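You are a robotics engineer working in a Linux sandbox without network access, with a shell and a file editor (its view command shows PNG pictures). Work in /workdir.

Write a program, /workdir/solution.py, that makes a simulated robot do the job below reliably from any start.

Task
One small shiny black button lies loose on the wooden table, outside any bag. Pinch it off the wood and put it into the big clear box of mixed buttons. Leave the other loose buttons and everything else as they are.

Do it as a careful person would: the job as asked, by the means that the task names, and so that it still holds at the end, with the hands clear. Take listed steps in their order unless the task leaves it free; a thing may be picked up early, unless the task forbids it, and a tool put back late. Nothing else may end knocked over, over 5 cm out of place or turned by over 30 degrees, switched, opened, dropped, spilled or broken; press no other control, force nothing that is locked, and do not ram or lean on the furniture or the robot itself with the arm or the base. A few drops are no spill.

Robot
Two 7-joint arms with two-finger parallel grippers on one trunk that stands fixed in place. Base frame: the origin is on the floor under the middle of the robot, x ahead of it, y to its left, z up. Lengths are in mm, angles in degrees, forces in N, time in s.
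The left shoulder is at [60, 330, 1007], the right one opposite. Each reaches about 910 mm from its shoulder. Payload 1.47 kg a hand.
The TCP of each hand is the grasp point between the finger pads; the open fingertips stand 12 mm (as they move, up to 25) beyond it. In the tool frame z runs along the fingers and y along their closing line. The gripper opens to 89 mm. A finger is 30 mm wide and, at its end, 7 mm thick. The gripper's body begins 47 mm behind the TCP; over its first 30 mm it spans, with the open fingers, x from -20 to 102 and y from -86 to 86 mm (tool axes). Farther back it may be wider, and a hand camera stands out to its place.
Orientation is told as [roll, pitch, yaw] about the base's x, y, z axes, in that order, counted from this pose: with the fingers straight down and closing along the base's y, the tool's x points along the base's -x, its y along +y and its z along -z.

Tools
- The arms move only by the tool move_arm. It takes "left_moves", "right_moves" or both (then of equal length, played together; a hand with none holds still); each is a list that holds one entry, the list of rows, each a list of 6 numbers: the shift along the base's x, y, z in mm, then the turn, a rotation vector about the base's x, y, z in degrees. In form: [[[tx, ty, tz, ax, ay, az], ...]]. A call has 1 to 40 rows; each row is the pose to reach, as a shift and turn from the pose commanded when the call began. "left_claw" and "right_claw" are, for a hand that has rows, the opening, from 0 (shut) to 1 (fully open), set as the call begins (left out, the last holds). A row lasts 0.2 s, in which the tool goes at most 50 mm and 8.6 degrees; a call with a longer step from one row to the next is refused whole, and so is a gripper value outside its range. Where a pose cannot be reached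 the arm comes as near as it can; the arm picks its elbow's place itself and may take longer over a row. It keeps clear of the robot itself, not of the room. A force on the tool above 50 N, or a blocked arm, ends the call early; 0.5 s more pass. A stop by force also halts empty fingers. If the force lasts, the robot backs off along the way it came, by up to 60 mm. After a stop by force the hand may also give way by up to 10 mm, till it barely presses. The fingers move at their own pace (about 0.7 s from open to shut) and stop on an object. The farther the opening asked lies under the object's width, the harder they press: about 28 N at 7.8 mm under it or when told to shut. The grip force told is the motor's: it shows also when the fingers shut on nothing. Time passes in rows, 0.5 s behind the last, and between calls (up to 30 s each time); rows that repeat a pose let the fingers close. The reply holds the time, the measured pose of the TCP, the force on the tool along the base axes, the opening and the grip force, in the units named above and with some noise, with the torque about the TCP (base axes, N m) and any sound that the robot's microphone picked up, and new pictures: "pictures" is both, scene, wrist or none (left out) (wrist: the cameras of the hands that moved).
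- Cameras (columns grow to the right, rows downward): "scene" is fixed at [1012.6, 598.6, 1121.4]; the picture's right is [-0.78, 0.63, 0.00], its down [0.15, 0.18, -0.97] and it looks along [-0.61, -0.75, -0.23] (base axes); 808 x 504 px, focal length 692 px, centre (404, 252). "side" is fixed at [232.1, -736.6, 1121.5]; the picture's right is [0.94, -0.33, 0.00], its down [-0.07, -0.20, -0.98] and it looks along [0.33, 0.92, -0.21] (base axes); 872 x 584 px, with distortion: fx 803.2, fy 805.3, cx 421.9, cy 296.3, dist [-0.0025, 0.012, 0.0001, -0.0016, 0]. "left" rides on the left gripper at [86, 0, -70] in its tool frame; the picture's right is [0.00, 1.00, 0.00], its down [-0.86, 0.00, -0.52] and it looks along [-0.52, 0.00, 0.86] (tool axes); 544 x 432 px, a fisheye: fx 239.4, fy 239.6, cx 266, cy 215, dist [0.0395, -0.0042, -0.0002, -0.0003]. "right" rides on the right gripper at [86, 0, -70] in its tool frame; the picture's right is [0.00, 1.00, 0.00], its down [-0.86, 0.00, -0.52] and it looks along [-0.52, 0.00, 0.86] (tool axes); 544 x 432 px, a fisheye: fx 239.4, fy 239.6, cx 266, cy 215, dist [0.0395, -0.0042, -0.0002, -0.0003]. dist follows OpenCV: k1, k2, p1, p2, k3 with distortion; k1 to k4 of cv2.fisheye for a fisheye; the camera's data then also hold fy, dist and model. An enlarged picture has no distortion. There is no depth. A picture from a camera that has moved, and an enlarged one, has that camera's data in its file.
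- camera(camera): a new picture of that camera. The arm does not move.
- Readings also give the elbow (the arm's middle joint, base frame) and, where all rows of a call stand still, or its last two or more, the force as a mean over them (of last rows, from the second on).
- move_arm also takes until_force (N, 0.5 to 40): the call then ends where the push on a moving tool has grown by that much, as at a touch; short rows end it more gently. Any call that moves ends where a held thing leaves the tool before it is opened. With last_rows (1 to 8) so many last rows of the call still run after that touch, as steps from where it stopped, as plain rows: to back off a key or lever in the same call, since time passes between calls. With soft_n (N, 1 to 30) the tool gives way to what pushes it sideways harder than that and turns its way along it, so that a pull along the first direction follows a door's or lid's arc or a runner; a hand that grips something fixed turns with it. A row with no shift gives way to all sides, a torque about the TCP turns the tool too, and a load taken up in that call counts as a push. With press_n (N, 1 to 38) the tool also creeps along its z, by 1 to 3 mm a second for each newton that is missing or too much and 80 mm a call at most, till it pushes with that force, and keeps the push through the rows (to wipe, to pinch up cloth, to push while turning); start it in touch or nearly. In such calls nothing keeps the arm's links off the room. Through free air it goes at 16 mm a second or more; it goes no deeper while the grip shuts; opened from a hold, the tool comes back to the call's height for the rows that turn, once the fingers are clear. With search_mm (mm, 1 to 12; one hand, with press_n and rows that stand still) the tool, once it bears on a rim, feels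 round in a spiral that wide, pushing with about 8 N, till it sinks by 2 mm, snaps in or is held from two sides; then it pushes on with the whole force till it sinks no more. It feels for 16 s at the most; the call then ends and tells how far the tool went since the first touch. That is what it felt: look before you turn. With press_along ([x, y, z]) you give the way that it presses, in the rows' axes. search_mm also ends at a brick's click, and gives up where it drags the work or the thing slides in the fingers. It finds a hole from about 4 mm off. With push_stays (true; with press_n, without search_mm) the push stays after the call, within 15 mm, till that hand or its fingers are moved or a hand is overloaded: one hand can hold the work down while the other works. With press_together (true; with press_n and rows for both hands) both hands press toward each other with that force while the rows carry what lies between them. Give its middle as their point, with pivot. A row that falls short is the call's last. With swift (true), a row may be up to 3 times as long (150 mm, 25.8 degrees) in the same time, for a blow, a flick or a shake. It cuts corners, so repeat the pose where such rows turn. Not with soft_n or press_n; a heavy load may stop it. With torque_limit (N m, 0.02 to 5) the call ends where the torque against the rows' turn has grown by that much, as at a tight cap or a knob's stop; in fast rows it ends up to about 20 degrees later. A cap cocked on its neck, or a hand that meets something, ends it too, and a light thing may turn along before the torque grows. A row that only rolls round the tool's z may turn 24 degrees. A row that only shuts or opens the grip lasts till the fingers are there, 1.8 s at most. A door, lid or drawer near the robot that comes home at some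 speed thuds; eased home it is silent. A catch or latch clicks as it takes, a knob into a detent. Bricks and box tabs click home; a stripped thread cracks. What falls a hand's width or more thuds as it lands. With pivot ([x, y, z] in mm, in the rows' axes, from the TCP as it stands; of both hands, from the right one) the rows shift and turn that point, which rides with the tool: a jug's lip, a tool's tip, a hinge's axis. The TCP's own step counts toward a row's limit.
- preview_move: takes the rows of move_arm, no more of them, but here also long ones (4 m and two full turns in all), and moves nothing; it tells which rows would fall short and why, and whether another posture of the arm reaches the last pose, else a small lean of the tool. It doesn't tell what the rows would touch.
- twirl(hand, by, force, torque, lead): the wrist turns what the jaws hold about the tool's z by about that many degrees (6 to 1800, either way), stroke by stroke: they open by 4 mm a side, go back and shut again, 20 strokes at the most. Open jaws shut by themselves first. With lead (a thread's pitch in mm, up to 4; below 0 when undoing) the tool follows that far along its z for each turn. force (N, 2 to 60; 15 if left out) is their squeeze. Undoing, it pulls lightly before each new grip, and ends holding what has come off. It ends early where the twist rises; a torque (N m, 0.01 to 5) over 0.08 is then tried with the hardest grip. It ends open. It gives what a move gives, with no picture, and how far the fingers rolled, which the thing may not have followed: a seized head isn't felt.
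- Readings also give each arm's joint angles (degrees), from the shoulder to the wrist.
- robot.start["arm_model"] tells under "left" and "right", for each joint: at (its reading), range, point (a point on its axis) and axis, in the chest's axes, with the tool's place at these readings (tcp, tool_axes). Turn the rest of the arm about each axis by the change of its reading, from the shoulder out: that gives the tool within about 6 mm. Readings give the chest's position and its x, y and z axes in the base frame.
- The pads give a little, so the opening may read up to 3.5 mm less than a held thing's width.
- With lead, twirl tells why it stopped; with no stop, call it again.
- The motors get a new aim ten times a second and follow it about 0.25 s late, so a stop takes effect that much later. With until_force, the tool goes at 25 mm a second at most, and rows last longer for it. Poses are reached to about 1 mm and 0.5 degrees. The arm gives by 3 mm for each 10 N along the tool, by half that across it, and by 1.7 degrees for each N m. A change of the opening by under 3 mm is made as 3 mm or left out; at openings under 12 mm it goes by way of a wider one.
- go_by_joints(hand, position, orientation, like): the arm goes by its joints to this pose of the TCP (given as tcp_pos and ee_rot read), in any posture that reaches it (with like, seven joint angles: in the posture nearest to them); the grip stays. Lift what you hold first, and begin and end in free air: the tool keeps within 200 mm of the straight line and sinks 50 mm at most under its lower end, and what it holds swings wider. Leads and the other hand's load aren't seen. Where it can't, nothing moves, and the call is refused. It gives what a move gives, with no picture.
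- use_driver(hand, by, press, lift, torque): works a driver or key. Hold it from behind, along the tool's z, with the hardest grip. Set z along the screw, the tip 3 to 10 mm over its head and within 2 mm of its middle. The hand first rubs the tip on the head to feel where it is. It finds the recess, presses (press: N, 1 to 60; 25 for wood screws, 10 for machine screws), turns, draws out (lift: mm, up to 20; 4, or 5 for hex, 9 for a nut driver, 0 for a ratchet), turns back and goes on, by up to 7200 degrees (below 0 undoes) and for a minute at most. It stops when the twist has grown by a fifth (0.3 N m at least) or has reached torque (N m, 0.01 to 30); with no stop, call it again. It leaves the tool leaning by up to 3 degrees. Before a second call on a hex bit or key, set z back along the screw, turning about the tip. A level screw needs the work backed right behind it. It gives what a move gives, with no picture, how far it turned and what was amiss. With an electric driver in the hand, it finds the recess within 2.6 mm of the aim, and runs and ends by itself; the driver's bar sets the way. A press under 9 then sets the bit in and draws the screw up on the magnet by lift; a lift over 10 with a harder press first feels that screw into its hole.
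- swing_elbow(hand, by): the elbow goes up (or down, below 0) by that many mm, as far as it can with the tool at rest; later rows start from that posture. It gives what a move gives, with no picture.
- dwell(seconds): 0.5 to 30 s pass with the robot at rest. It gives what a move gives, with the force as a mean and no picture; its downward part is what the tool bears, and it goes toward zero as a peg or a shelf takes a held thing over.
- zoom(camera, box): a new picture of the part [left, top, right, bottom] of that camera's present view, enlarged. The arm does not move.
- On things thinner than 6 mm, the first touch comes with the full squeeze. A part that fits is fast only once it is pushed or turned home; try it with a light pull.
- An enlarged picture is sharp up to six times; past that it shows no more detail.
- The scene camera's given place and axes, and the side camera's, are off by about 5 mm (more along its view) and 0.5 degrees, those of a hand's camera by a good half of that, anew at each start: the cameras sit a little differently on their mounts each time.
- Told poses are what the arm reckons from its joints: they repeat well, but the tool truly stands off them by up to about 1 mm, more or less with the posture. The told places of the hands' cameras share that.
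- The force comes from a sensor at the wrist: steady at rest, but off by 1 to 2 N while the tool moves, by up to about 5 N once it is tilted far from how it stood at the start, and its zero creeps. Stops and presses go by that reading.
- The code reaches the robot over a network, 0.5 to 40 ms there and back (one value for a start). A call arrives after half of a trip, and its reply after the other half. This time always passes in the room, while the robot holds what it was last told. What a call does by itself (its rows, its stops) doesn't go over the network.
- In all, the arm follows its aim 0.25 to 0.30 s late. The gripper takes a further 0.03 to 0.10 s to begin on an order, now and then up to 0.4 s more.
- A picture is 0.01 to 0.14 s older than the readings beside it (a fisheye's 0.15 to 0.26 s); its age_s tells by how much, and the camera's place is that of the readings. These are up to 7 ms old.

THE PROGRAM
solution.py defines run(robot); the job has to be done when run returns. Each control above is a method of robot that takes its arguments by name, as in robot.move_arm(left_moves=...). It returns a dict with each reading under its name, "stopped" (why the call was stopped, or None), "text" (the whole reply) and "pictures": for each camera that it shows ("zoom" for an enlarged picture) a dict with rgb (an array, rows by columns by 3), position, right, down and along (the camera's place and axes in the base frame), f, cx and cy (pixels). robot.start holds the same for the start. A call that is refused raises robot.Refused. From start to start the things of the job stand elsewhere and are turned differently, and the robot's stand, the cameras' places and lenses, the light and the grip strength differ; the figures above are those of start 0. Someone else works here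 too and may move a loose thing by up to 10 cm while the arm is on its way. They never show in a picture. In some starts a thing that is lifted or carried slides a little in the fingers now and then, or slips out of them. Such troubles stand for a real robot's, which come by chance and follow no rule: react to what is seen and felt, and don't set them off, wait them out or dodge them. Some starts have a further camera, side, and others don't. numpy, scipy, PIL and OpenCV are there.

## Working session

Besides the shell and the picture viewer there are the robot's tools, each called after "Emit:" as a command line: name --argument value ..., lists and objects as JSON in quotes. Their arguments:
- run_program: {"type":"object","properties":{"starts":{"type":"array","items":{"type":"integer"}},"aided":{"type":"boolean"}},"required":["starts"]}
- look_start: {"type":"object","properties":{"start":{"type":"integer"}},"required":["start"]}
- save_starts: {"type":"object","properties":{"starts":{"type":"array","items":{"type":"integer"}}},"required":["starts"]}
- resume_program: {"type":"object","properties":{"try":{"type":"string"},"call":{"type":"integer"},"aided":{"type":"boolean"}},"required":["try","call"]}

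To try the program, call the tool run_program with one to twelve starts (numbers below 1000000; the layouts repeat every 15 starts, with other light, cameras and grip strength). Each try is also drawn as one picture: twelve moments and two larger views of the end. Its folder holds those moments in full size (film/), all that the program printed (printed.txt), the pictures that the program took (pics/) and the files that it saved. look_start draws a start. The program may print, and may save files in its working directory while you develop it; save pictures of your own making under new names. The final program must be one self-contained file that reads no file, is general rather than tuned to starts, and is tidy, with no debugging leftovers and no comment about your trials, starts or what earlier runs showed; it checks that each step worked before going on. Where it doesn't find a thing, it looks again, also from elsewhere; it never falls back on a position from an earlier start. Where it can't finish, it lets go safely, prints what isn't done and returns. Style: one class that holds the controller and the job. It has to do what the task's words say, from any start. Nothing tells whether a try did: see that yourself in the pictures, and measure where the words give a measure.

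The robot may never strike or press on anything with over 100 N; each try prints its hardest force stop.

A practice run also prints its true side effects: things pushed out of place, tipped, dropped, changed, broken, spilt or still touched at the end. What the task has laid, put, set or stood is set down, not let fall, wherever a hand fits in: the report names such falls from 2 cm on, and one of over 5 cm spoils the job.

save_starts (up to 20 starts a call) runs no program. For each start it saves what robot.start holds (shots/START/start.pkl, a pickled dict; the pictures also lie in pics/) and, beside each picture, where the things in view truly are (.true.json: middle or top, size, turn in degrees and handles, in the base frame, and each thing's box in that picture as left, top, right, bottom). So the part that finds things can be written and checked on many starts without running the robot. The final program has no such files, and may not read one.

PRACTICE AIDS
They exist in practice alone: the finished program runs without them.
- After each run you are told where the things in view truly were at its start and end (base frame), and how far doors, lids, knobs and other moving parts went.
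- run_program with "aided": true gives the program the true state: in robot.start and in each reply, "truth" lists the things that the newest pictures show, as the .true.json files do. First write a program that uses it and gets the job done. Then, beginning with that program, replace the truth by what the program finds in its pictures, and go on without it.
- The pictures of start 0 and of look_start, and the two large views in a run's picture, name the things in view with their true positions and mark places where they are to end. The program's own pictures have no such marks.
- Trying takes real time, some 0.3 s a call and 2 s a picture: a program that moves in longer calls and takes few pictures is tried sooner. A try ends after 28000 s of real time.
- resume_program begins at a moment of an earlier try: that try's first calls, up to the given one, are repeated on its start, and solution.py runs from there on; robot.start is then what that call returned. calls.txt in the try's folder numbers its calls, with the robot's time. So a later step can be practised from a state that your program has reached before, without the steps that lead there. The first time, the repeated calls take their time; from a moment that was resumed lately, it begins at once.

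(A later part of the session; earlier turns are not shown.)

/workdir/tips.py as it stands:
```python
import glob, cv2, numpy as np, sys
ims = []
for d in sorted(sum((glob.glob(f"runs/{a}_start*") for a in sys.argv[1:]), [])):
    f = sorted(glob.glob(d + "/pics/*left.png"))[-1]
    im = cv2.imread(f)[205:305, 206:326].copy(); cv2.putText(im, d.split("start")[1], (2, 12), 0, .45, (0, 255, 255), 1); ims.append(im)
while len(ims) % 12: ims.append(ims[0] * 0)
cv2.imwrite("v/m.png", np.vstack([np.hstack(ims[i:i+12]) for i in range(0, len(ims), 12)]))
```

```bash
cd /workdir; ls; cmp job.py solution.py && echo same; wc -l solution.py; rm -f v/m.png; python3 tips.py 088; ls runs/088_start263 runs/088_start260
```

```text
__pycache__
base.py
blobs.pkl
cases.pkl
cmp.pkl
data.py
devwrap.py
dl.py
exp1.py
exp10.py
exp11.py
exp12.py
exp13.py
exp14.py
exp15.py
exp16.py
exp16b.py
exp17.py
exp18.py
exp19.py
exp2.py
exp20.py
exp21.py
exp22.py
exp23.py
exp24.py
exp25.py
exp26.py
exp27.py
exp3.py
exp4.py
exp5.py
exp6.py
exp7.py
exp8.py
exp9.py
exph.py
explore8.py
geo.py
hd.py
heaps.pkl
jaws.pkl
job.py
job_try.py
job_v1.py
job_v10.py
job_v11.py
job_v11a.py
job_v12.py
job_v13.py
job_v14.py
job_v14a.py
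job_v2.py
job_v3.py
job_v4.py
job_v5.py
job_v6.py
job_v7.py
job_v8.py
job_v9.py
mont.py
ov.py
pics
plat.py
ref.pkl
runs
shots
solution.py
spots.pkl
start0
t1.py
t10.py
t11.py
t12.py
t13.py
t14.py
t15.py
t16.py
t17.py
t18.py
t19.py
t2.py
t20.py
t21.py
t22.py
t23.py
t24.py
t25.py
t26.py
t3.py
t30.py
t31.py
t32.py
t33.py
t34.py
t35.py
t36.py
t37.py
t38.py
t39.py
t4.py
t40.py
t41.py
t42.py
t5.py
t50.py
t51.py
t52.py
t53.py
t54.py
t55.py
t56.py
t57.py
t58.py
t59.py
t6.py
t60.py
t61.py
t62.py
t63.py
t64.py
t65.py
t66.py
t7.py
t70.py
t71.py
t72.py
t73.py
t74.py
t75.py
t76.py
t77.pkl
t77.py
t78.py
t79.py
t8.py
t9.py
tips.py
v
vis.py
same
847 solution.py
runs/088_start260:
calls.txt
film
film.png
pics
printed.txt
solution.py

runs/088_start263:
calls.txt
film
film.png
pics
printed.txt
solution.py
```

```bash
cd /workdir; cat solution.py
```

```text
"""Pinch the loose black button off the table and set it down in the box of mixed buttons.

The left hand does the job; the right one stands aside and keeps its camera on the box.
Lengths are in mm, angles in degrees and forces in N.
"""
import cv2
import numpy as np
from scipy import ndimage
from scipy.spatial.transform import Rotation

# The things of the job.
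BUTTON_WIDTH, BUTTON_THICKNESS = 12.0, 3.0
BOX_SIZE, BOX_HEIGHT, RIM_WIDTH = np.array([262.0, 178.0]), 78.0, 15.0

# The hand, in tool axes.
TOOL_DOWN = np.diag([-1.0, 1.0, -1.0])
CAMERA_MOUNT = np.array([86.0, 0.0, -70.0])
FULL_OPENING, OPENING = 89.0, 24.0
TIP = 25.3  # how far the fingertips stand beyond the TCP at small openings
FINGER_WIDTH, FINGER_THICKNESS = 30.0, 7.0
TIP_EDGE = 13.1  # x of the fingertips' outline as the hand's camera sees it
# Its parts as (height over the fingertips, least x, most x, half width along y).
HAND_PARTS = [(0, -15, 15, 19), (17, -15, 15, 27), (38, -20, 20, 45), (45, -20, 20, 58),
              (72, -20, 40, 62), (85, -20, 102, 62)]

# The arms.
SHOULDERS = {"left": (60.0, 330.0), "right": (60.0, -330.0)}
UPRIGHT_REACH = 705.0  # how far from its shoulder an arm holds the tool upright
HAND_LENGTH = 220.0  # reach gained for each radian that the tool leans out
WRIST_RANGE = 165.0  # how far the last joint may roll either way
SLANT = 65.0  # how far the hand lies back, camera up, to reach under the box's rim
STAND_OFF = 85.0  # how far behind the button it halts to look
CORNER = 13.0  # how far the button then lies ahead of the TCP, between the fingers' low corners

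# Where the hands look from, as (x, y, yaw); the left hand's places come in stereo pairs.
LOOK_Z = 1040.0
WATCH_POST = (620.0, -350.0, 5.0)
LOOKOUTS = [((650.0, 130.0, 45.0), (530.0, 150.0, 45.0)),
            ((700.0, 330.0, 45.0), (600.0, 390.0, 45.0)),
            ((400.0, 300.0, 90.0), (400.0, 180.0, 90.0)),
            ((620.0, 0.0, 10.0), (500.0, 0.0, 10.0))]
# Postures far from the joints' ends, with the hand upright and with it laid back.
UPRIGHT = [20.0, 0.0, 0.0, 100.0, 0.0, 80.0, -115.0]
LAID_BACK = [20.0, 0.0, 0.0, 130.0, 0.0, -20.0, 0.0]
MAP_CENTRE, MAP_HALF, MAP_STEP = (620.0, 100.0), 480.0, 3.0

WOOD, FILM = 0.28, 0.12  # least warmth of bare wood, and of wood seen through film
BOX_MATCH = 0.45  # least score of a fit that counts as the box
FREE = 0.7  # a button lies free if wood or film makes up this part of the ground around it
CLEARANCE = 10.0  # kept between the moving hand and whatever is under it
CROSSING = BOX_HEIGHT + 7.0  # height of the fingertips as they carry the button over the rim
HOVER = BOX_HEIGHT + 25.0  # fingertips this high pass well over everything on the table
LANDING = (-30.0, 0.0)  # from the box's middle: far from its walls, on the side easier to reach
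HEAP_DIP = 2.0  # how far the fingertips go below the heap's top; deeper, buttons cling to them
SETTLING = 12.0  # seconds for which the heap has to lie still
WELL_INSIDE = 40.0  # what is let go this far inside the rim lands on the heap
TOUCH = 3.0
ATTEMPTS, MISSES = 20, 8


def turn(yaw):
    cos, sin = np.cos(np.radians(yaw)), np.sin(np.radians(yaw))
    return np.array([[cos, -sin], [sin, cos]])


def tool_plane(yaw):
    """The x and y axes of the upright tool, as columns in the base's x and y."""
    return turn(yaw) @ TOOL_DOWN[:2, :2]


def square_grid(centre, half, step):
    ticks = np.arange(-half, half + step / 2, step)
    return np.dstack(np.meshgrid(centre[0] + ticks, centre[1] + ticks, indexing="ij"))


def at_height(points, z):
    return np.concatenate([points, np.full((*np.shape(points)[:-1], 1), z)], axis=-1)


def lean(places, hand="left"):
    """Rotation vectors (radians) that lean the tool out as far as it takes to reach places."""
    outward = np.asarray(places)[..., :2] - SHOULDERS[hand]
    distance = np.linalg.norm(outward, axis=-1, keepdims=True)
    angle = np.clip((distance - UPRIGHT_REACH) / HAND_LENGTH, 0.0, 0.7)
    return angle * np.cross(at_height(outward / distance, 0.0), [0.0, 0.0, 1.0])


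def tip_drop(place, slant):
    """How far the lower fingertip hangs under the TCP at this place, at the most."""
    angle = np.linalg.norm(lean(place)) + np.radians(slant)
    return TIP * np.cos(angle) + (OPENING / 2 + FINGER_THICKNESS) * np.sin(angle)


def sample(layer, grid, points):
    """The values that a layer over a square grid has at these points."""
    cells = (points - grid[0, 0]) / (grid[1, 0, 0] - grid[0, 0, 0])
    return ndimage.map_coordinates(layer, np.moveaxis(cells, -1, 0), order=0, mode="nearest")


def peak(score):
    return np.unravel_index(np.argmax(score), score.shape)


def blur(image, sigma):
    return cv2.GaussianBlur(image.astype(np.float32), (0, 0), sigma)


def mean_under(image, mask):
    """For each pixel, the image's mean under the mask centred on it."""
    kernel = (mask / mask.sum()).astype(np.float32)
    return cv2.filter2D(image.astype(np.float32), -1, kernel, borderType=cv2.BORDER_CONSTANT)


def morph(mask, operation, diameter):
    size = int(round(diameter)) | 1
    disc = cv2.getStructuringElement(cv2.MORPH_ELLIPSE, (size, size))
    return cv2.morphologyEx(mask.astype(np.uint8), operation, disc) > 0


def warmth(image):
    """Red against blue, whatever the brightness: high on wood, 0 on grey, below 0 on blue."""
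    return (image[..., 0] - image[..., 2]) / (image[..., 0] + image[..., 2] + 12.0)


def woody(image, least=WOOD):
    red, green, blue = np.moveaxis(image, -1, 0)
    hue = (green - blue) / np.maximum(red - blue, 1.0)
    return (warmth(image) > least) & (hue > 0.25) & (hue < 0.85)


def detail(image, fine, coarse):
    grey = np.log(image.mean(axis=-1) + 12.0)
    return blur(grey, fine) - blur(grey, coarse)


def project(picture, points):
    """Pixel columns and rows of base-frame points, and whether they lie in the picture."""
    axes = np.array([picture["right"], picture["down"], picture["along"]])
    x, y, z = np.moveaxis((points - picture["position"]) @ axes.T, -1, 0)
    radius = np.hypot(x, y) + 1e-9
    angle = np.arctan2(radius, z)
    if picture.get("model") == "fisheye":
        reach = angle * np.polyval([*picture["dist"][::-1], 1.0], angle ** 2)
    else:
        reach = radius / np.maximum(z, 1e-3)
    column = picture["cx"] + picture["f"] * reach * x / radius
    row = picture["cy"] + picture.get("fy", picture["f"]) * reach * y / radius
    rows, columns = picture["rgb"].shape[:2]
    inside = (column > 0) & (column < columns - 1) & (row > 0) & (row < rows - 1)
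    return column, row, inside & (angle < np.radians(61.0))


def behind_hand(picture, points):
    """Which points the hand, opened to OPENING, hides from its own camera."""
    x, y, z = np.moveaxis((points - picture["position"]) @ picture["tool"], -1, 0)
    scale = (CAMERA_MOUNT[0] - FINGER_WIDTH / 2) / np.maximum(-x, 1e-6)
    across, depth = np.abs(y * scale), CAMERA_MOUNT[2] + z * scale
    fingers = across < np.interp(depth, [-30, -15, 5, TIP], [62, 34, 29, 22])
    return (depth < -30) | (fingers & (depth < TIP + 5))


def colours_at(picture, points):
    column, row, inside = project(picture, points)
    image = cv2.remap(picture["rgb"], np.float32(column), np.float32(row), cv2.INTER_LINEAR)
    return image.astype(np.float32), inside


def top_view(picture, grid, z):
    """The picture laid onto a level grid at height z, and where it shows that grid."""
    points = at_height(grid, z)
    image, inside = colours_at(picture, points)
    return image, inside & ~behind_hand(picture, points)


def likeness(pair, grid, z):
    """How well two pictures agree at each grid point, if what they show there is at height z."""
    (first, seen_first), (second, seen_second) = (top_view(p, grid, z) for p in pair)
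    a, b = detail(first, 0.7, 4.0), detail(second, 0.7, 4.0)
    spread = np.sqrt((blur(a * a, 3.0) + 1e-4) * (blur(b * b, 3.0) + 1e-4))
    return blur(a * b, 3.0) / spread * (seen_first & seen_second), woody(first) & woody(second)


def table_height(pair, grid):
    """The height at which the wood in two pictures agrees best, or None."""
    levels = np.arange(LOOK_Z - 500.0, LOOK_Z - 150.0, 3.0)
    scores = []
    for z in levels:
        agreement, wood = likeness(pair, grid, z)
        scores.append(agreement[wood].sum() / max(wood.sum(), 2000))
    return levels[np.argmax(scores)] if max(scores) > 0.4 else None


def stereo_heights(pair, grid, table_z, step):
    """How high over the table the things on a grid stand; NaN where the pictures don't tell."""
    heights = np.arange(0.0, BOX_HEIGHT + 8.0, step)
    agreement = np.array([likeness(pair, grid, table_z + height)[0] for height in heights])
    return np.where(agreement.max(axis=0) > 0.6, heights[agreement.argmax(axis=0)], np.nan)


def has_stirred(pair, centre, z):
    """Whether anything near this place has moved between two pictures from the same pose."""
    points = at_height(square_grid(centre, 50.0, 1.0), z)
    a, b = (blur(colours_at(picture, points)[0], 1.5) for picture in pair)
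    return np.abs(a / a.mean(axis=(0, 1)) - b / b.mean(axis=(0, 1))).max() > 0.35


def fit_box(picture, grid, table_z):
    """(score, middle, yaw) of the best bright rim of the box's size around a busy filling."""
    step = grid[1, 0, 0] - grid[0, 0, 0]
    image, seen = top_view(picture, grid, table_z + BOX_HEIGHT)
    slope = np.gradient(blur(np.log(image[..., 2] + 15.0), 3.0 / step), step)
    hessian = np.array([np.gradient(part, step) for part in slope])
    busy = np.sqrt(blur(detail(image, 1.5 / step, 6.0 / step) ** 2, 6.0 / step)) * seen
    busy = np.minimum(busy / np.percentile(busy[seen], 95), 1.0)
    around = square_grid((0.0, 0.0), 56 * step, step)
    best = (0.0, None, None)
    for yaw in range(-90, 90, 2):
        outward = np.abs(around @ turn(yaw)) - BOX_SIZE / 2
        bends = [np.einsum("i,ijkl,j->kl", axis, hessian, axis) for axis in turn(yaw).T]
        rim = 0.0
        for across, along in ((0, 1), (1, 0)):
            ridge = np.clip((-bends[across] - np.abs(bends[along])) / 0.005, 0.0, 1.0) * seen
            sides = (np.abs(outward[..., across] + 4.0) < 2.0) & (outward[..., along] < -30.0)
            rim = rim + mean_under(ridge, sides) / 2
        score = rim * mean_under(busy, (outward < -25.0).all(axis=-1))
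        if score.max() > best[0]:
            best = (score.max(), grid[peak(score)], yaw)
    return best


def black_buttons(picture, centre, half, table_z):
    """Every dark, colourless spot of the button's size that has some wood or film around it."""
    step = 0.4
    grid = square_grid(centre, half, step)
    image, seen = top_view(picture, grid, table_z + BUTTON_THICKNESS)
    image = blur(image, 1.0)
    red = image[..., 0]
    ground = cv2.morphologyEx(red, cv2.MORPH_CLOSE, np.ones((int(22 / step),) * 2, np.uint8))
    dark = seen & ((red < 0.45 * ground) | ((red < 0.62 * ground) & (warmth(image) < 0.2)))
    dark = morph(morph(dark, cv2.MORPH_CLOSE, 2.0 / step), cv2.MORPH_OPEN, 2.0 / step)
    # The seams between the boards are dark too, but brown.
    colourless = morph(dark & (warmth(image) < 0.3), cv2.MORPH_OPEN, 2.0 / step)
    labels = ndimage.label(dark & morph(colourless, cv2.MORPH_DILATE, 6.0 / step))[0]
    pad, found = int(8 / step), []
    for label, bounds in enumerate(ndimage.find_objects(labels), 1):
        if any(part.start < pad or part.stop > len(grid) - pad for part in bounds):
            continue
        window = tuple(slice(part.start - pad, part.stop + pad) for part in bounds)
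        spot, patch = labels[window] == label, image[window]
        outward = ndimage.distance_transform_edt(~spot) * step
        ring = (outward > 2.5) & (outward < 7.0)
        around = np.median(patch[ring], axis=0)
        body = spot & (warmth(patch) < max(0.55 * warmth(around), 0.12))  # without its shadow
        # Where it mirrors the wood it is brown, but darker than a shadow and wider than a seam.
        body |= morph(body | (spot & (patch[..., 0] < 0.3 * around[0])), cv2.MORPH_OPEN, 6.0 / step)
        if not max(16.0 / step ** 2, 0.3 * spot.sum()) < body.sum() < 240.0 / step ** 2:
            continue
        points, colour = grid[window][body], np.median(patch[body], axis=0)
        spread, axes = np.linalg.eigh(np.cov(points.T))
        width, length = 4 * np.sqrt(np.abs(spread))
        free = woody(patch, FILM)[ring].mean()
        if (7.0 < length < 21.0 and free > 0.35 and seen[window][ring].mean() > 0.9
                and warmth(colour) > -0.2 and colour.max() < 0.55 * around.mean()):
            found.append({"place": points.mean(axis=0), "axis": axes[:, 1], "free": free,
                          "on_edge": width < 0.7 * length,
                          "on_wood": woody(patch)[ring].mean() > 0.8})
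    return found


def between_jaws(picture, opening, aim):
    """The button's tool x and y near `aim`, and the camera's error that the fingertips show."""
    grid = square_grid((0.0, 0.0), 32.0, 0.25)
    points = picture["tcp"] + at_height(grid, TIP) @ picture["tool"].T
    image = blur(colours_at(picture, points)[0], 1.0)
    # The ground is warmer than the button and the fingers, or, where film covers it, brighter.
    ground = np.maximum(warmth(image), 0.0) + 0.3 * np.log(image[..., 0] + 12.0)
    x, y = np.moveaxis(grid, -1, 0)
    back, out = TIP_EDGE - x, np.abs(y) - opening / 2
    tips = (back > 0) & (back < 4) & (out > 0) & (out < FINGER_THICKNESS)
    beside = (back > -3) & (back < 4) & (out > -3) & (out < FINGER_THICKNESS + 4) & ~tips
    score = mean_under(ground, beside) - mean_under(ground, tips)
    score *= np.abs(grid).max(axis=-1) < 10.0
    if score.max() < 0.1:
        return None, None
    camera_error = grid[peak(score)]
    flat = np.hypot(x, y) - BUTTON_WIDTH / 2
    on_edge = np.maximum(np.abs(x) - 6.5, np.abs(y) - BUTTON_THICKNESS / 2)
    best, found = 0.18, None
    for outline, parallax in ((flat, 3.0), (on_edge, 8.5)):
        places = grid - camera_error + [parallax, 0.0]
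        in_gap = (np.abs(places - aim) < [10.0, opening / 2 - 4.0]).all(axis=-1)
        beside = (outline > 0.5) & (outline < 2.0)
        score = (mean_under(ground, beside) - mean_under(ground, outline < 0.0)) * in_gap
        if score.max() > best:
            best, found = score.max(), places[peak(score)]
    return found, camera_error


def hand_underside(yaw, margin):
    """Points under the hand's parts, from the TCP, and their heights over the fingertips."""
    points = square_grid((0.0, 0.0), 120.0, MAP_STEP).reshape(-1, 2)
    x, y = (points @ tool_plane(yaw)).T
    heights = np.full(len(points), np.inf)
    for height, least, most, half in reversed(HAND_PARTS):
        heights[(x > least - margin) & (x < most + margin) & (np.abs(y) < half + margin)] = height
    return points[np.isfinite(heights)], heights[np.isfinite(heights)]


def sight_lines():
    """Points on the camera's lines of sight to the fingertips: tool x and y, and height."""
    tips = np.array([[TIP_EDGE + 4.0, side * (OPENING / 2 + 4.0), 0.0] for side in (-1, 0, 1)])
< truncated lines 312-548 >
...able_z)
        ahead = picture["position"][:2] + 0.2 * pitch * turn(self.yaw)[:, 0]
        tiles = square_grid(ahead, pitch, pitch).reshape(-1, 2)
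        for centre in sorted(tiles, key=lambda tile: np.linalg.norm(tile - ahead)):
            image, seen = top_view(picture, square_grid(centre, pitch / 2, 3.0), self.table_z)
            if (seen & woody(image)).mean() > 0.02:
                yield from self.buttons_on_table(picture, centre, pitch / 2 + 20.0)

    def sightings(self):
        """Yield the black buttons seen from where the hand is, then from every lookout."""
        yield from self.scan(self.look())
        for lookouts in LOOKOUTS:
            pair = []
            for lookout in lookouts:
                pair.append(self.look_from(lookout))
                self.map_wood(pair[-1])
                yield from self.scan(pair[-1])
            self.map_relief(pair)

    def search(self):
        """The loose button, else the likeliest one that has come to lie among things; or None."""
        newcomers = []
        for button in self.sightings():
            if self.is_loose(button):
                return button
            if self.is_new(button):
                newcomers.append(button)
        return max(newcomers, key=lambda button: button["free"], default=None)

    # Pinching

    def plan_pinch(self, button):
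        """The yaw, and the button's place along the pads, that leave the hand the most room."""
        place, step = button["place"], 0.5
        grid = square_grid(place, 45.0, step)
        image, seen = top_view(button["picture"], grid, self.table_z)
        warm = warmth(blur(image, 1.0))
        distance = np.linalg.norm(grid - place, axis=-1)
        ground = np.median(warm[(distance > 9.0) & (distance < 14.0)])
        foreign = seen & (warm < 0.72 * ground) & (distance > 9.0)
        foreign = morph(foreign, cv2.MORPH_OPEN, 1.5 / step) | (distance > 60.0)
        crowding = np.clip(1.0 - ndimage.distance_transform_edt(~foreign) * step / 5.0, 0.0, 1.0)
        sweep = square_grid((0.0, 0.0), OPENING / 2 + FINGER_THICKNESS, 1.0).reshape(-1, 2)
        sweep = sweep[np.abs(sweep[:, 0]) <= FINGER_WIDTH / 2]
        obstacles = self.obstacles()
        sight, sight_heights = sight_lines()
        yaws, plans = np.arange(-20, 325, 5), []
        rolls = self.state["left_joint angles"][-1] + yaws - self.yaw
        for yaw in yaws[np.abs(rolls) < WRIST_RANGE]:
            axes = tool_plane(yaw)
            points, heights = hand_underside(yaw, 3.0 + len(self.missed_yaws))
            points, heights = points[heights > 20.0], heights[heights > 20.0]
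            # A button that shoots out of the jaws goes along their closing line.
            shot = sample(self.inland, self.map, place + np.outer([-40.0, 40.0], axes[:, 1])).min()
            cost = max(50.0 - shot, 0.0) / 5.0 + abs(yaw - 45.0) / 60.0
            cost += sum(abs(yaw - missed) < 15.0 for missed in self.missed_yaws)
            if button["on_edge"]:
                cost += 200.0 * (button["axis"] @ axes[:, 1]) ** 2
            for offset in range(-11, 12):
                centre = place - offset * axes[:, 0]
                clash = sample(obstacles, self.map, centre + points) - heights
                crowd = sample(crowding, grid, centre + sweep @ axes.T).sum()
                hidden = sample(obstacles, self.map, centre + sight @ axes.T) > sight_heights
                plans.append((cost + offset ** 2 / 12.0 + crowd / 8.0 + 10.0 * hidden.any()
                              + np.maximum(clash, 0.0).sum() / 20.0, yaw, offset))
        return min(plans)[1:]

    def straddle(self, place, yaw, offset):
        """Stand the open fingers on the table on both sides of the button."""
        axes, aim = tool_plane(yaw), np.array([offset, 0.0])
        self.travel(self.over(place - axes @ aim, HOVER), yaw)
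        felt = self.table_z != self.seen_z
        for _ in range(3):
            if not self.feel_down(-20.0) or self.tip_height() > (5.0 if felt else 18.0):
                return False
            tips = self.tcp() - [0.0, 0.0, TIP]
            picture = self.enlarge(self.look(), tips[:2], 30.0, tips[2])
            seen, camera_error = between_jaws(picture, self.opening(), aim)
            if seen is None:
                return False
            error = seen - aim
            if np.abs(error).max() < 2.5:
                self.camera_error[:2] = camera_error
                self.table_z = min(self.table_z, tips[2]) if felt else tips[2]
                return True
            self.travel([self.tcp() + [0.0, 0.0, 16.0], self.tcp() + [*(axes @ error), 16.0]])
        return False

    def squeeze(self):
        """Shut the fingers while they bear lightly on what is under them."""
        press = {"press_n": TOUCH, "press_along": [0.0, 0.0, -1.0]}
        self.stay(**press)
        self.stay(4, opening=0.0, **press)

    def step_up(self):
        """Stand the fingertips on a larger button that the black one lies on."""
        self.stay(4, opening=OPENING)
        self.move(self.over(self.tcp()[:2], 2 * BUTTON_THICKNESS))
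        self.stay(4, opening=BUTTON_WIDTH + 3.0)
        self.feel_down(0.0)

    def look_closely(self, place):
        """The button near this place as seen from above it, or from a little aside; or None."""
        self.rise()
        for aside in ([0.0, 0.0], [-30.0, 30.0], [-30.0, -30.0]):
            camera = tool_plane(self.yaw) @ (CAMERA_MOUNT[:2] + aside)
            self.travel(self.over(place - camera, HOVER), opening=OPENING)
            buttons = [seen for seen in self.buttons_on_table(self.look(), place, 70.0)
                       if np.linalg.norm(seen["place"] - place) < 30.0]
            if buttons:
                return max(buttons, key=lambda seen: seen["free"])
        return None

    def pinch(self, place):
        """Take the button that was seen at this place between the fingertips."""
        self.last_place = place
        button = self.look_closely(place)
        if not button:
            return False
        yaw, offset = self.plan_pinch(button)
        if self.straddle(button["place"], yaw, offset):
            self.squeeze()
            if self.opening() > BUTTON_WIDTH + 6.0:
                self.step_up()
                self.squeeze()
            # A grip by its faces will do on bare wood; elsewhere it may have caught a bag too.
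            by_faces = (button["on_edge"] and button["on_wood"]
                        and abs(self.opening() - BUTTON_THICKNESS) < 1.0)
            if self.holding() and (by_faces or self.opening() > BUTTON_WIDTH - 4.0):
                return True
        self.missed_yaws.append(yaw)
        return False

    def is_cramped(self, button):
        """Whether the box leaves an upright hand too little room to pinch the button."""
        return self.outside_box(button["place"]) < (45.0 if len(self.missed_yaws) > 1 else 15.0)

    def open_wood(self, near, outward):
        """A place near this one with bare wood all around and room for the laid-back hand."""
        bare = ndimage.distance_transform_edt(morph(self.wood, cv2.MORPH_CLOSE, 3.0)) * MAP_STEP
        room = ndimage.distance_transform_edt(self.obstacles() < 20.0) * MAP_STEP
        lane = np.min([sample(room, self.map, self.map + back * outward)
                       for back in range(40, 260, 20)], axis=0)
        way = np.linalg.norm(self.map - near, axis=-1)
        return self.map[peak(np.minimum(bare, 30.0) + np.minimum(lane, 80.0) / 2 - way / 10.0)]

    def pinch_by_corners(self, place, outward):
        """Take the button between the low corners of the laid-back fingers and back off."""
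        picture = self.enlarge(self.look(), place, 35.0, self.table_z)
        if picture is None:
            return False
        picture["position"] = picture["position"] - picture["tool"] @ self.camera_error
        buttons = black_buttons(picture, place, 35.0, self.table_z)
        if not buttons:
            return False
        behind = max(buttons, key=lambda seen: seen["free"])["place"] + CORNER * outward
        self.move(self.over(behind, 3.0), step=12.0, until_force=TOUCH)
        self.feel_down(-20.0)
        self.squeeze()
        if not self.holding():
            self.stay(4, opening=OPENING)
        self.move([self.tcp() + [*(back * outward), CLEARANCE] for back in (4.0, 35.0)], step=15.0)
        return self.holding()

    def draw_out(self, place):
        """Reach under the box's rim with the hand laid back and move the button to open wood."""
        middle, yaw = self.box
        spot = (place - middle) @ turn(yaw)
        side = np.argmax(np.abs(spot) - BOX_SIZE / 2)
        outward = np.sign(spot[side]) * turn(yaw)[:, side]
        stand_off = place + STAND_OFF * outward
        if not self.swing_to(*stand_off, np.degrees(np.arctan2(outward[1], outward[0])), SLANT):
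            return
        self.travel(self.over(stand_off, HOVER), opening=OPENING)
        height = STAND_OFF / np.tan(np.radians(SLANT))  # from here it goes in along the fingers
        self.feel_down(height)
        if abs(self.tip_height() - height) < 5.0 and self.pinch_by_corners(place, outward):
            self.last_place = self.open_wood(stand_off, outward)
            self.move(self.over(self.last_place + CORNER * outward, CLEARANCE), step=15.0)
            self.feel_down(-20.0)
        self.let_go()
        self.swing_to(*self.lookouts[1])

    # Carrying

    def route(self, goal):
        """TCP positions of a low way to the goal, round tall things and back from the edge."""
        obstacles = self.obstacles()
        lowest = np.zeros_like(obstacles)
        points, heights = hand_underside(self.yaw, CLEARANCE)
        for height in np.unique(heights):
            cells = np.rint(points[heights == height] / MAP_STEP).astype(int) + 40
            footprint = np.zeros((81, 81), np.uint8)
            footprint[tuple(cells.T)] = 1
            lowest = np.maximum(lowest, cv2.dilate(obstacles, footprint) - height)
        toll = 1.0 + lowest / 10.0 + np.clip(50.0 - self.inland, 0.0, None) / 15.0
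        toll += 20.0 * np.linalg.norm(lean(self.map), axis=-1)
        start = self.tcp()[:2]
        bends = square_grid((start + goal) / 2, 240.0, 15.0).reshape(-1, 1, 2)
        t = np.linspace(0.0, 1.0, 121)[:, None]
        curves = (1 - t) ** 2 * start + 2 * t * (1 - t) * bends + t ** 2 * goal
        steps = np.linalg.norm(np.gradient(curves, axis=1), axis=-1)
        best = np.argmin((sample(toll, self.map, curves) * steps).sum(axis=1))
        curve, way = curves[best], np.cumsum(steps[best])
        needed = np.minimum(sample(lowest, self.map, curve) + CLEARANCE, CROSSING)
        count = min(int(way[-1] / 22.0) + 2, 30)
        stops, stride = np.linspace(way[0], way[-1], count, retstep=True)
        # The arm lags behind its aim, so it starts to climb a whole stride early.
        return [self.over(curve[np.abs(way - stop).argmin()],
                          needed[(way > stop - stride / 2) & (way < stop + stride)].max())
                for stop in stops]

    def carry(self):
        """Take the button over the rim, as low as is safe all the way; False if it slips out."""
        self.follow_box()
        for _ in range(3):
            self.move(self.route(self.box[0] + LANDING))
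            if self.holding():
                self.follow_box()
            if not self.holding():
                return False
            if self.outside_box(self.tcp()[:2]) < -WELL_INSIDE:
                return True
        raise RuntimeError("the hand did not get over the box")

    def set_down(self):
        """Let the button go at the top of the heap; False if it slips out on the way down."""
        self.feel_down(self.heap_top - HEAP_DIP)
        if not self.holding():
            return False
        if self.tip_height() > self.heap_top + 5.0:
            raise RuntimeError("the fingers did not get down to the buttons in the box")
        self.move(self.tcp() + [0.0, 0.0, BUTTON_THICKNESS + 1.0], opening=BUTTON_WIDTH + 5.0)
        # A heap that gives way can flick the button up, so the nearly shut fingers cover it.
        self.stay(opening=BUTTON_WIDTH / 2)
        self.take(self.robot.dwell(seconds=SETTLING))
        return True

    def table_is_clear(self):
        """Draw the hand back, watch the heap come to rest and see that the button has stayed in."""
        picture = self.look_from(self.lookouts[1])
        for _ in range(5):
            self.take(self.robot.dwell(seconds=SETTLING))
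            before, picture = picture, self.look()
            if not has_stirred((before, picture), self.last_place, self.seen_z + self.heap_top):
                break
        return not any(map(self.is_loose, self.scan(picture))) and not self.thud

    # The job

    def put_button_in_box(self):
        """True once the button is set down in the box, False if it has slipped out over it."""
        over_box = drawing = False
        for _ in range(ATTEMPTS):
            button = self.search()
            if not button and self.thud:
                raise RuntimeError("it was heard to fall and was not found again")
            if not button and over_box:
                return False
            if not button:
                raise RuntimeError("no loose black button was found on the table")
            self.thud = over_box = False
            drawing = not drawing and self.is_cramped(button)
            if drawing:
                self.draw_out(button["place"])
                continue
            placed = self.pinch(button["place"]) and self.carry() and self.set_down()
            self.last_place = self.tcp()[:2]
            self.let_go()
            inside = -self.outside_box(self.last_place)
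            if inside > WELL_INSIDE and self.table_is_clear():
                return placed
            if len(self.missed_yaws) == MISSES:
                raise RuntimeError("it could not be pinched where it lies")
            over_box = inside > -CLEARANCE
        raise RuntimeError("the button would not stay in the fingers")

    def back_out(self):
        """Lay a button that is still held back on the table, and lift the hand clear."""
        if self.holding():
            self.move(self.route(self.last_place))
            self.feel_down(-20.0)
        self.let_go()

    def run(self):
        try:
            self.get_ready()
            self.survey()
            if self.put_button_in_box():
                print("Done: the black button is set down in the box.")
            else:
                print("Not set down: the black button slipped out over the box. It is nowhere "
                      "on the table, so it should lie in the box.")
        except (RuntimeError, self.robot.Refused) as reason:
            print(f"Not done: the black button is not set down in the box, since {reason}.")
            self.back_out()


def run(robot):
    ButtonJob(robot).run()
```

```bash
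cd /workdir; sed -n 310,550p solution.py
```

```text
    """Points on the camera's lines of sight to the fingertips: tool x and y, and height."""
    tips = np.array([[TIP_EDGE + 4.0, side * (OPENING / 2 + 4.0), 0.0] for side in (-1, 0, 1)])
    camera = [*CAMERA_MOUNT[:2], TIP - CAMERA_MOUNT[2]]
    lines = tips + np.linspace(0.2, 1.0, 20)[:, None, None] * (camera - tips)
    return lines[..., :2], lines[..., 2]


class ButtonJob:
    def __init__(self, robot):
        self.robot = robot
        self.state = robot.start
        self.yaw, self.slant = 0.0, 0.0
        self.camera_error = np.zeros(3)  # how far the left camera is off its told place (tool axes)
        self.map = square_grid(MAP_CENTRE, MAP_HALF, MAP_STEP)
        self.wood = np.zeros(self.map.shape[:2], bool)
        self.relief = np.full(self.map.shape[:2], np.nan)  # heights over the table
        self.inland = None  # distances from the table's edge, below 0 off the table
        self.seen_z = None  # the table's height as the left camera sees it
        self.table_z = None  # the same, until the fingers have felt it
        self.box = None  # its middle and yaw
        self.lookouts = None  # the pair of places from which it was found
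        self.first_pictures = []  # how the table looked before anything was touched
        self.heap_top = None  # how high the buttons lie in the box
        self.last_place = np.full(2, np.inf)  # where the button was last seen or held
        self.missed_yaws = []
        self.thud = False  # whether something was heard to fall since the last pinch began

    # Moving

    def take(self, reply):
        self.state = reply
        self.thud = self.thud or "thud" in (reply.get("heard") or "")

    def tcp(self, hand="left"):
        return np.array(self.state[f"{hand}_tcp_pos"], float)

    def attitude(self, hand="left"):
        return Rotation.from_euler("xyz", self.state[f"{hand}_ee_rot"], degrees=True)

    def opening(self):
        return self.state["left_gripper_width"]

    def holding(self):
        return self.state["left_gripper_force"] > 5.0 and 1.2 < self.opening() < BUTTON_WIDTH + 2.0

    def tip_height(self):
        return self.tcp()[2] - tip_drop(self.tcp(), self.slant) - self.table_z

    def over(self, place, height):
        """The TCP position that puts the fingertips this high over a place on the table."""
        return np.array([*place, self.table_z + height + tip_drop(place, self.slant)])

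    def rows(self, points, yaw, hand="left", step=45.0):
        """Rows that take a hand through these TCP positions, fingers down, at this yaw."""
        wanted = Rotation.from_euler("yz", [self.slant, yaw], degrees=True)
        twist = wanted * self.attitude(hand).inv()
        rows = [np.zeros(6)]
        for point in np.reshape(points, (-1, 3)):
            swing = (Rotation.from_rotvec(lean(point, hand)) * twist).as_rotvec(degrees=True)
            goal = np.array([point - self.tcp(hand), swing]).ravel()
            way, angle = np.linalg.norm((goal - rows[-1]).reshape(2, 3), axis=1)
            rows.extend(np.linspace(rows[-1], goal, int(max(way / step, angle / 8.0)) + 2)[1:])
        return np.array(rows[1:]).tolist()

    def play(self, rows, hand="left", opening=None, **options):
        """Play rows on one hand; returns why the call stopped early, if it did."""
        options[f"{hand}_moves"] = [rows]
        if opening is not None:
            options[f"{hand}_claw"] = opening / FULL_OPENING
        self.take(self.robot.move_arm(**options))
        return self.state["stopped"]

    def move(self, points, yaw=None, step=45.0, **options):
        self.yaw = self.yaw if yaw is None else yaw
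        return self.play(self.rows(points, self.yaw, step=step), **options)

    def travel(self, points, yaw=None, **options):
        """A move through free air, in which nothing may stop the hand."""
        while yaw is not None and abs(yaw - self.yaw) > 150.0:
            self.travel(self.tcp(), (yaw + self.yaw) / 2)
        stopped = self.move(points, yaw, **options)
        if stopped:
            raise RuntimeError(f"the hand was stopped on its way ({stopped})")

    def stay(self, count=1, **options):
        return self.play([[0.0] * 6] * count, **options)

    def rise(self):
        if self.table_z is not None and self.tip_height() < HOVER - 2.0:
            self.move(self.over(self.tcp()[:2], HOVER), step=20.0)

    def feel_down(self, lowest):
        """Go straight down till the fingers touch; False if they meet nothing over `lowest`."""
        step = max(4.0, (self.tip_height() - lowest) / 35.0)
        return bool(self.move(self.over(self.tcp()[:2], lowest), step=step, until_force=TOUCH))

    def let_go(self):
        """Open the fingers a little and draw them straight out."""
        for _ in range(3):
            self.stay(opening=OPENING)
            if self.opening() > BUTTON_WIDTH + 6.0:
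                break
        self.rise()

    def swing_to(self, x, y, yaw, slant=0.0):
        """Take the left arm to a place high up in a good posture; False if it has none there."""
        if self.tcp()[2] < LOOK_Z - 20.0:
            self.travel([*self.tcp()[:2], LOOK_Z])
        try:
            self.take(self.robot.go_by_joints(hand="left", position=[x, y, LOOK_Z],
                                              orientation=[0.0, slant, yaw],
                                              like=LAID_BACK if slant else UPRIGHT))
        except self.robot.Refused:
            self.slant = 0.0
            return False
        self.yaw, self.slant = yaw, slant
        return True

    def get_ready(self):
        post = [*WATCH_POST[:2], LOOK_Z + 60.0]
        if self.play(self.rows(post, WATCH_POST[2], "right"), "right", OPENING):
            raise RuntimeError("the right hand was stopped on its way aside")
        self.swing_to(*LOOKOUTS[0][1])

    # Looking

    def placed(self, picture, hand):
        """The picture, with the pose of the hand that took it."""
        tool = self.attitude(hand).as_matrix() @ TOOL_DOWN
        return {**picture, "tcp": self.tcp(hand), "tool": tool}

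    def look(self, hand="left"):
        """A picture from a hand's camera, once the arms have come to rest."""
        self.take(self.robot.dwell(seconds=0.5))
        return self.placed(self.robot.camera(camera=hand)["pictures"][hand], hand)

    def look_from(self, lookout):
        self.rise()
        self.travel([*lookout[:2], LOOK_Z], lookout[2], opening=OPENING)
        return self.look()

    def enlarge(self, picture, centre, half, z):
        """A sharp picture of a level square in the left camera's view, or None if out of view."""
        column, row, inside = project(picture, at_height(square_grid(centre, half, half / 10), z))
        if inside.mean() < 0.15:
            return None
        box = [int(column[inside].min()), int(row[inside].min()),
               int(column[inside].max()) + 1, int(row[inside].max()) + 1]
        return self.placed(self.robot.zoom(camera="left", box=box)["pictures"]["zoom"], "left")

    def map_wood(self, picture):
        """Add a picture to the maps of the bare wood and of the table's edge."""
        image, seen = top_view(picture, self.map, self.table_z)
        self.wood |= seen & woody(blur(image, 0.7))
        labels = ndimage.label(morph(self.wood, cv2.MORPH_OPEN, 15.0 / MAP_STEP))[0]
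        areas = np.bincount(labels.ravel(), weights=labels.ravel() > 0)
        boards = np.argwhere((areas > 0.1 * areas.max())[labels])[:, ::-1].astype(np.int32)
        table = cv2.fillConvexPoly(np.zeros(labels.shape, np.uint8), cv2.convexHull(boards), 1)
        self.inland = MAP_STEP * (ndimage.distance_transform_edt(table)
                                  - ndimage.distance_transform_edt(1 - table))

    def map_relief(self, pair):
        """Add a stereo pair to the map of how high things stand on the table."""
        self.relief = np.fmin(self.relief, stereo_heights(pair, self.map, self.seen_z, 4.0))

    def measure_heap(self, pair):
        """Find how high the buttons lie in the box; False if the pictures don't tell."""
        grid = square_grid(self.box[0], 84.0, 1.2)
        heights = stereo_heights(pair, grid, self.seen_z, 1.0)[self.outside_box(grid) < -55.0]
        if np.isfinite(heights).mean() < 0.5:
            return False
        self.heap_top = min(np.nanpercentile(heights, 97), BOX_HEIGHT)
        return True

    def survey(self):
        """Map the table, find the box on it and measure how high the buttons lie in it."""
        for self.lookouts in LOOKOUTS:
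            pair = [self.look_from(lookout) for lookout in self.lookouts]
            self.table_z = self.seen_z = self.seen_z or table_height(pair, self.map)
            if self.table_z is None:
                continue
            for picture in pair:
                self.map_wood(picture)
            self.map_relief(pair)
            self.first_pictures += pair
            fits = [fit_box(picture, self.map, self.table_z) for picture in pair]
            score, *self.box = max(fits, key=lambda fit: fit[0])
            if score > BOX_MATCH and self.measure_heap(pair):
                return
        raise RuntimeError("the box of buttons was not found on the table")

    def follow_box(self):
        """Check with the right hand's camera that nobody has moved the box."""
        score, middle, yaw = fit_box(self.look("right"), self.map, self.table_z)
        if score > BOX_MATCH and np.linalg.norm(middle - self.box[0]) > 30.0:
            self.box = [middle, yaw]

    def outside_box(self, points):
        """How far points lie outside the box's rim, seen from above; below 0 inside."""
        middle, yaw = self.box
        return (np.abs((points - middle) @ turn(yaw)) - BOX_SIZE / 2).max(axis=-1)

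    def obstacles(self):
        """The map of how high things stand; what could not be measured counts as tall."""
        heights = np.where(self.wood | (self.inland < 2 * MAP_STEP), 0.0, self.relief)
        gap, nearest = ndimage.distance_transform_edt(np.isnan(heights), return_indices=True)
        heights = np.where(gap * MAP_STEP < 15.0, heights[tuple(nearest)], BOX_HEIGHT)
        heights = ndimage.median_filter(heights, size=5)
        heights[self.outside_box(self.map) < 0.0] = BOX_HEIGHT
        heights[self.outside_box(self.map) < -RIM_WIDTH] = self.heap_top
        return np.minimum(heights, BOX_HEIGHT)

    def buttons_on_table(self, picture, centre, half):
        """The black buttons on the table that an enlarged part of this picture shows."""
        close_up = self.enlarge(picture, centre, half, self.table_z)
        buttons = black_buttons(close_up, centre, half, self.table_z) if close_up else []
        return [{**button, "picture": close_up} for button in buttons
                if self.outside_box(button["place"]) > -10.0
                and sample(self.inland, self.map, button["place"][None])[0]
                > (-5.0 if button["free"] > FREE else 10.0)]

    def is_new(self, button):
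        """Whether the first pictures show nothing as black where this button lies now."""
        grid = square_grid(button["place"], 12.0, 1.0)
        views = [top_view(picture, grid, self.seen_z)
                 for picture in [button["picture"], *self.first_pictures]]
        tones = [blur(image.max(axis=-1) + 2.0 * np.ptp(image, axis=-1), 1.5)[seen].min()
                 for image, seen in views if seen.mean() > 0.8]
        return len(tones) > 1 and min(tones[1:]) > 1.5 * tones[0]

    def is_loose(self, button):
        """Whether this is surely the loose button, and not one in a bag."""
        moved = np.linalg.norm(button["place"] - self.last_place)
        return button["on_wood"] or (button["free"] > FREE
                                     and (moved < 3 * BUTTON_WIDTH or self.is_new(button)))

    def scan(self, picture):
        """Yield the black buttons in the left camera's view, going through it tile by tile."""
        pitch = 0.6 * (picture["position"][2] - self.table_z)
        ahead = picture["position"][:2] + 0.2 * pitch * turn(self.yaw)[:, 0]
        tiles = square_grid(ahead, pitch, pitch).reshape(-1, 2)
```

View /workdir/v/m.png

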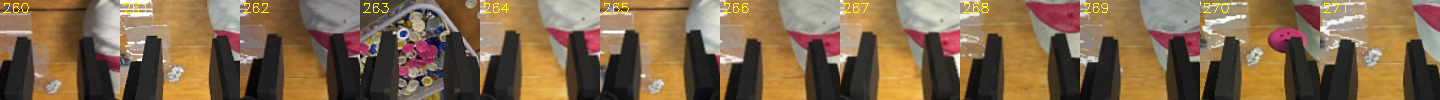

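```bash
cd /workdir; cat runs/088_start260/printed.txt; cut -c1-200 runs/088_start260/calls.txt | head -130
```

```text
Done: the black button is set down in the box.
1 3.2 s move_arm
2 9.2 s go_by_joints
3 11.2 s move_arm
4 12.2 s dwell
5 12.2 s camera
6 13.5 s move_arm
7 14.5 s dwell
8 14.6 s camera
9 20.9 s dwell
10 20.9 s camera
11 20.9 s zoom
12 21.0 s zoom
13 23.6 s move_arm
14 24.6 s dwell
15 24.7 s camera
16 24.7 s zoom
17 25.9 s move_arm
18 31.7 s move_arm
19 32.8 s dwell
20 32.8 s camera
21 32.8 s zoom
22 33.9 s move_arm
23 35.7 s move_arm
24 36.7 s dwell
25 36.8 s camera
26 36.8 s zoom
27 37.6 s move_arm
28 38.4 s move_arm
29 39.3 s move_arm
30 41.9 s move_arm
31 42.9 s dwell
32 42.9 s camera
33 42.9 s zoom
34 44.1 s move_arm
35 45.1 s dwell
36 45.1 s camera
37 45.1 s zoom
38 47.1 s move_arm
39 53.2 s move_arm
40 54.2 s dwell
41 54.2 s camera
42 54.2 s zoom
43 56.0 s move_arm
44 57.7 s move_arm
45 58.7 s dwell
46 58.7 s camera
47 58.8 s zoom
48 59.6 s move_arm
49 61.1 s move_arm
50 62.1 s dwell
51 62.1 s camera
52 64.7 s move_arm
53 65.6 s move_arm
54 67.2 s move_arm
55 68.2 s dwell
56 68.2 s camera
57 68.2 s zoom
58 69.2 s move_arm
59 70.2 s dwell
60 70.2 s camera
61 70.2 s zoom
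62 71.6 s move_arm
63 77.7 s move_arm
64 78.7 s dwell
65 78.7 s camera
66 78.7 s zoom
67 79.7 s move_arm
68 81.5 s move_arm
69 82.5 s dwell
70 82.5 s camera
71 82.5 s zoom
72 83.3 s move_arm
73 85.1 s move_arm
74 86.1 s dwell
75 86.1 s camera
76 89.7 s move_arm
77 90.7 s move_arm
78 92.2 s move_arm
79 93.2 s dwell
80 93.2 s camera
81 93.3 s zoom
82 93.3 s zoom
83 94.5 s move_arm
84 95.5 s dwell
85 95.5 s camera
86 95.5 s zoom
87 96.7 s move_arm
88 102.8 s move_arm
89 103.8 s dwell
90 103.8 s camera
91 103.8 s zoom
92 104.8 s move_arm
93 106.7 s move_arm
94 107.7 s dwell
95 107.7 s camera
96 107.7 s zoom
97 108.5 s move_arm
98 110.5 s move_arm
99 111.5 s dwell
100 111.5 s camera
101 116.0 s move_arm
102 117.0 s dwell
103 117.1 s camera
104 119.3 s move_arm
105 120.6 s move_arm
106 121.6 s move_arm
107 134.1 s dwell
108 135.0 s move_arm
109 136.1 s move_arm
110 138.8 s move_arm
111 139.8 s dwell
112 139.8 s camera
113 152.4 s dwell
114 153.4 s dwell
115 153.4 s camera
116 165.9 s dwell
117 166.9 s dwell
118 166.9 s camera
119 167.0 s zoom
120 167.1 s zoom
121 167.1 s zoom
122 167.2 s zoom
123 167.3 s zoom
124 167.3 s zoom
```

```bash
cd /workdir; cat tips.py; ls runs/088_start270/pics | tail -20; cat runs/088_start270/printed.txt; tail -30 runs/088_start270/calls.txt
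```

```text
import glob, cv2, numpy as np, sys
ims = []
for d in sorted(sum((glob.glob(f"runs/{a}_start*") for a in sys.argv[1:]), [])):
    f = sorted(glob.glob(d + "/pics/*left.png"))[-1]
    im = cv2.imread(f)[205:305, 206:326].copy(); cv2.putText(im, d.split("start")[1], (2, 12), 0, .45, (0, 255, 255), 1); ims.append(im)
while len(ims) % 12: ims.append(ims[0] * 0)
cv2.imwrite("v/m.png", np.vstack([np.hstack(ims[i:i+12]) for i in range(0, len(ims), 12)]))
049_left.json
049_left.png
053_left.json
053_left.png
054_zoom.json
054_zoom.png
055_zoom.json
055_zoom.png
056_zoom.json
056_zoom.png
057_zoom.json
057_zoom.png
058_zoom.json
058_zoom.png
059_zoom.json
059_zoom.png
060_zoom.json
060_zoom.png
061_zoom.json
061_zoom.png
Done: the black button is set down in the box.
23 31.8 s dwell
24 31.8 s camera
25 31.9 s zoom
26 32.7 s move_arm
27 34.3 s move_arm
28 35.4 s dwell
29 35.4 s camera
30 41.3 s move_arm
31 42.3 s dwell
32 42.4 s camera
33 44.8 s move_arm
34 46.1 s move_arm
35 47.1 s move_arm
36 59.7 s dwell
37 60.7 s move_arm
38 61.8 s move_arm
39 64.6 s move_arm
40 65.7 s dwell
41 65.7 s camera
42 78.2 s dwell
43 79.3 s dwell
44 79.3 s camera
45 79.3 s zoom
46 79.5 s zoom
47 79.5 s zoom
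48 79.6 s zoom
49 79.7 s zoom
50 79.9 s zoom
51 79.9 s zoom
52 80.0 s zoom
```

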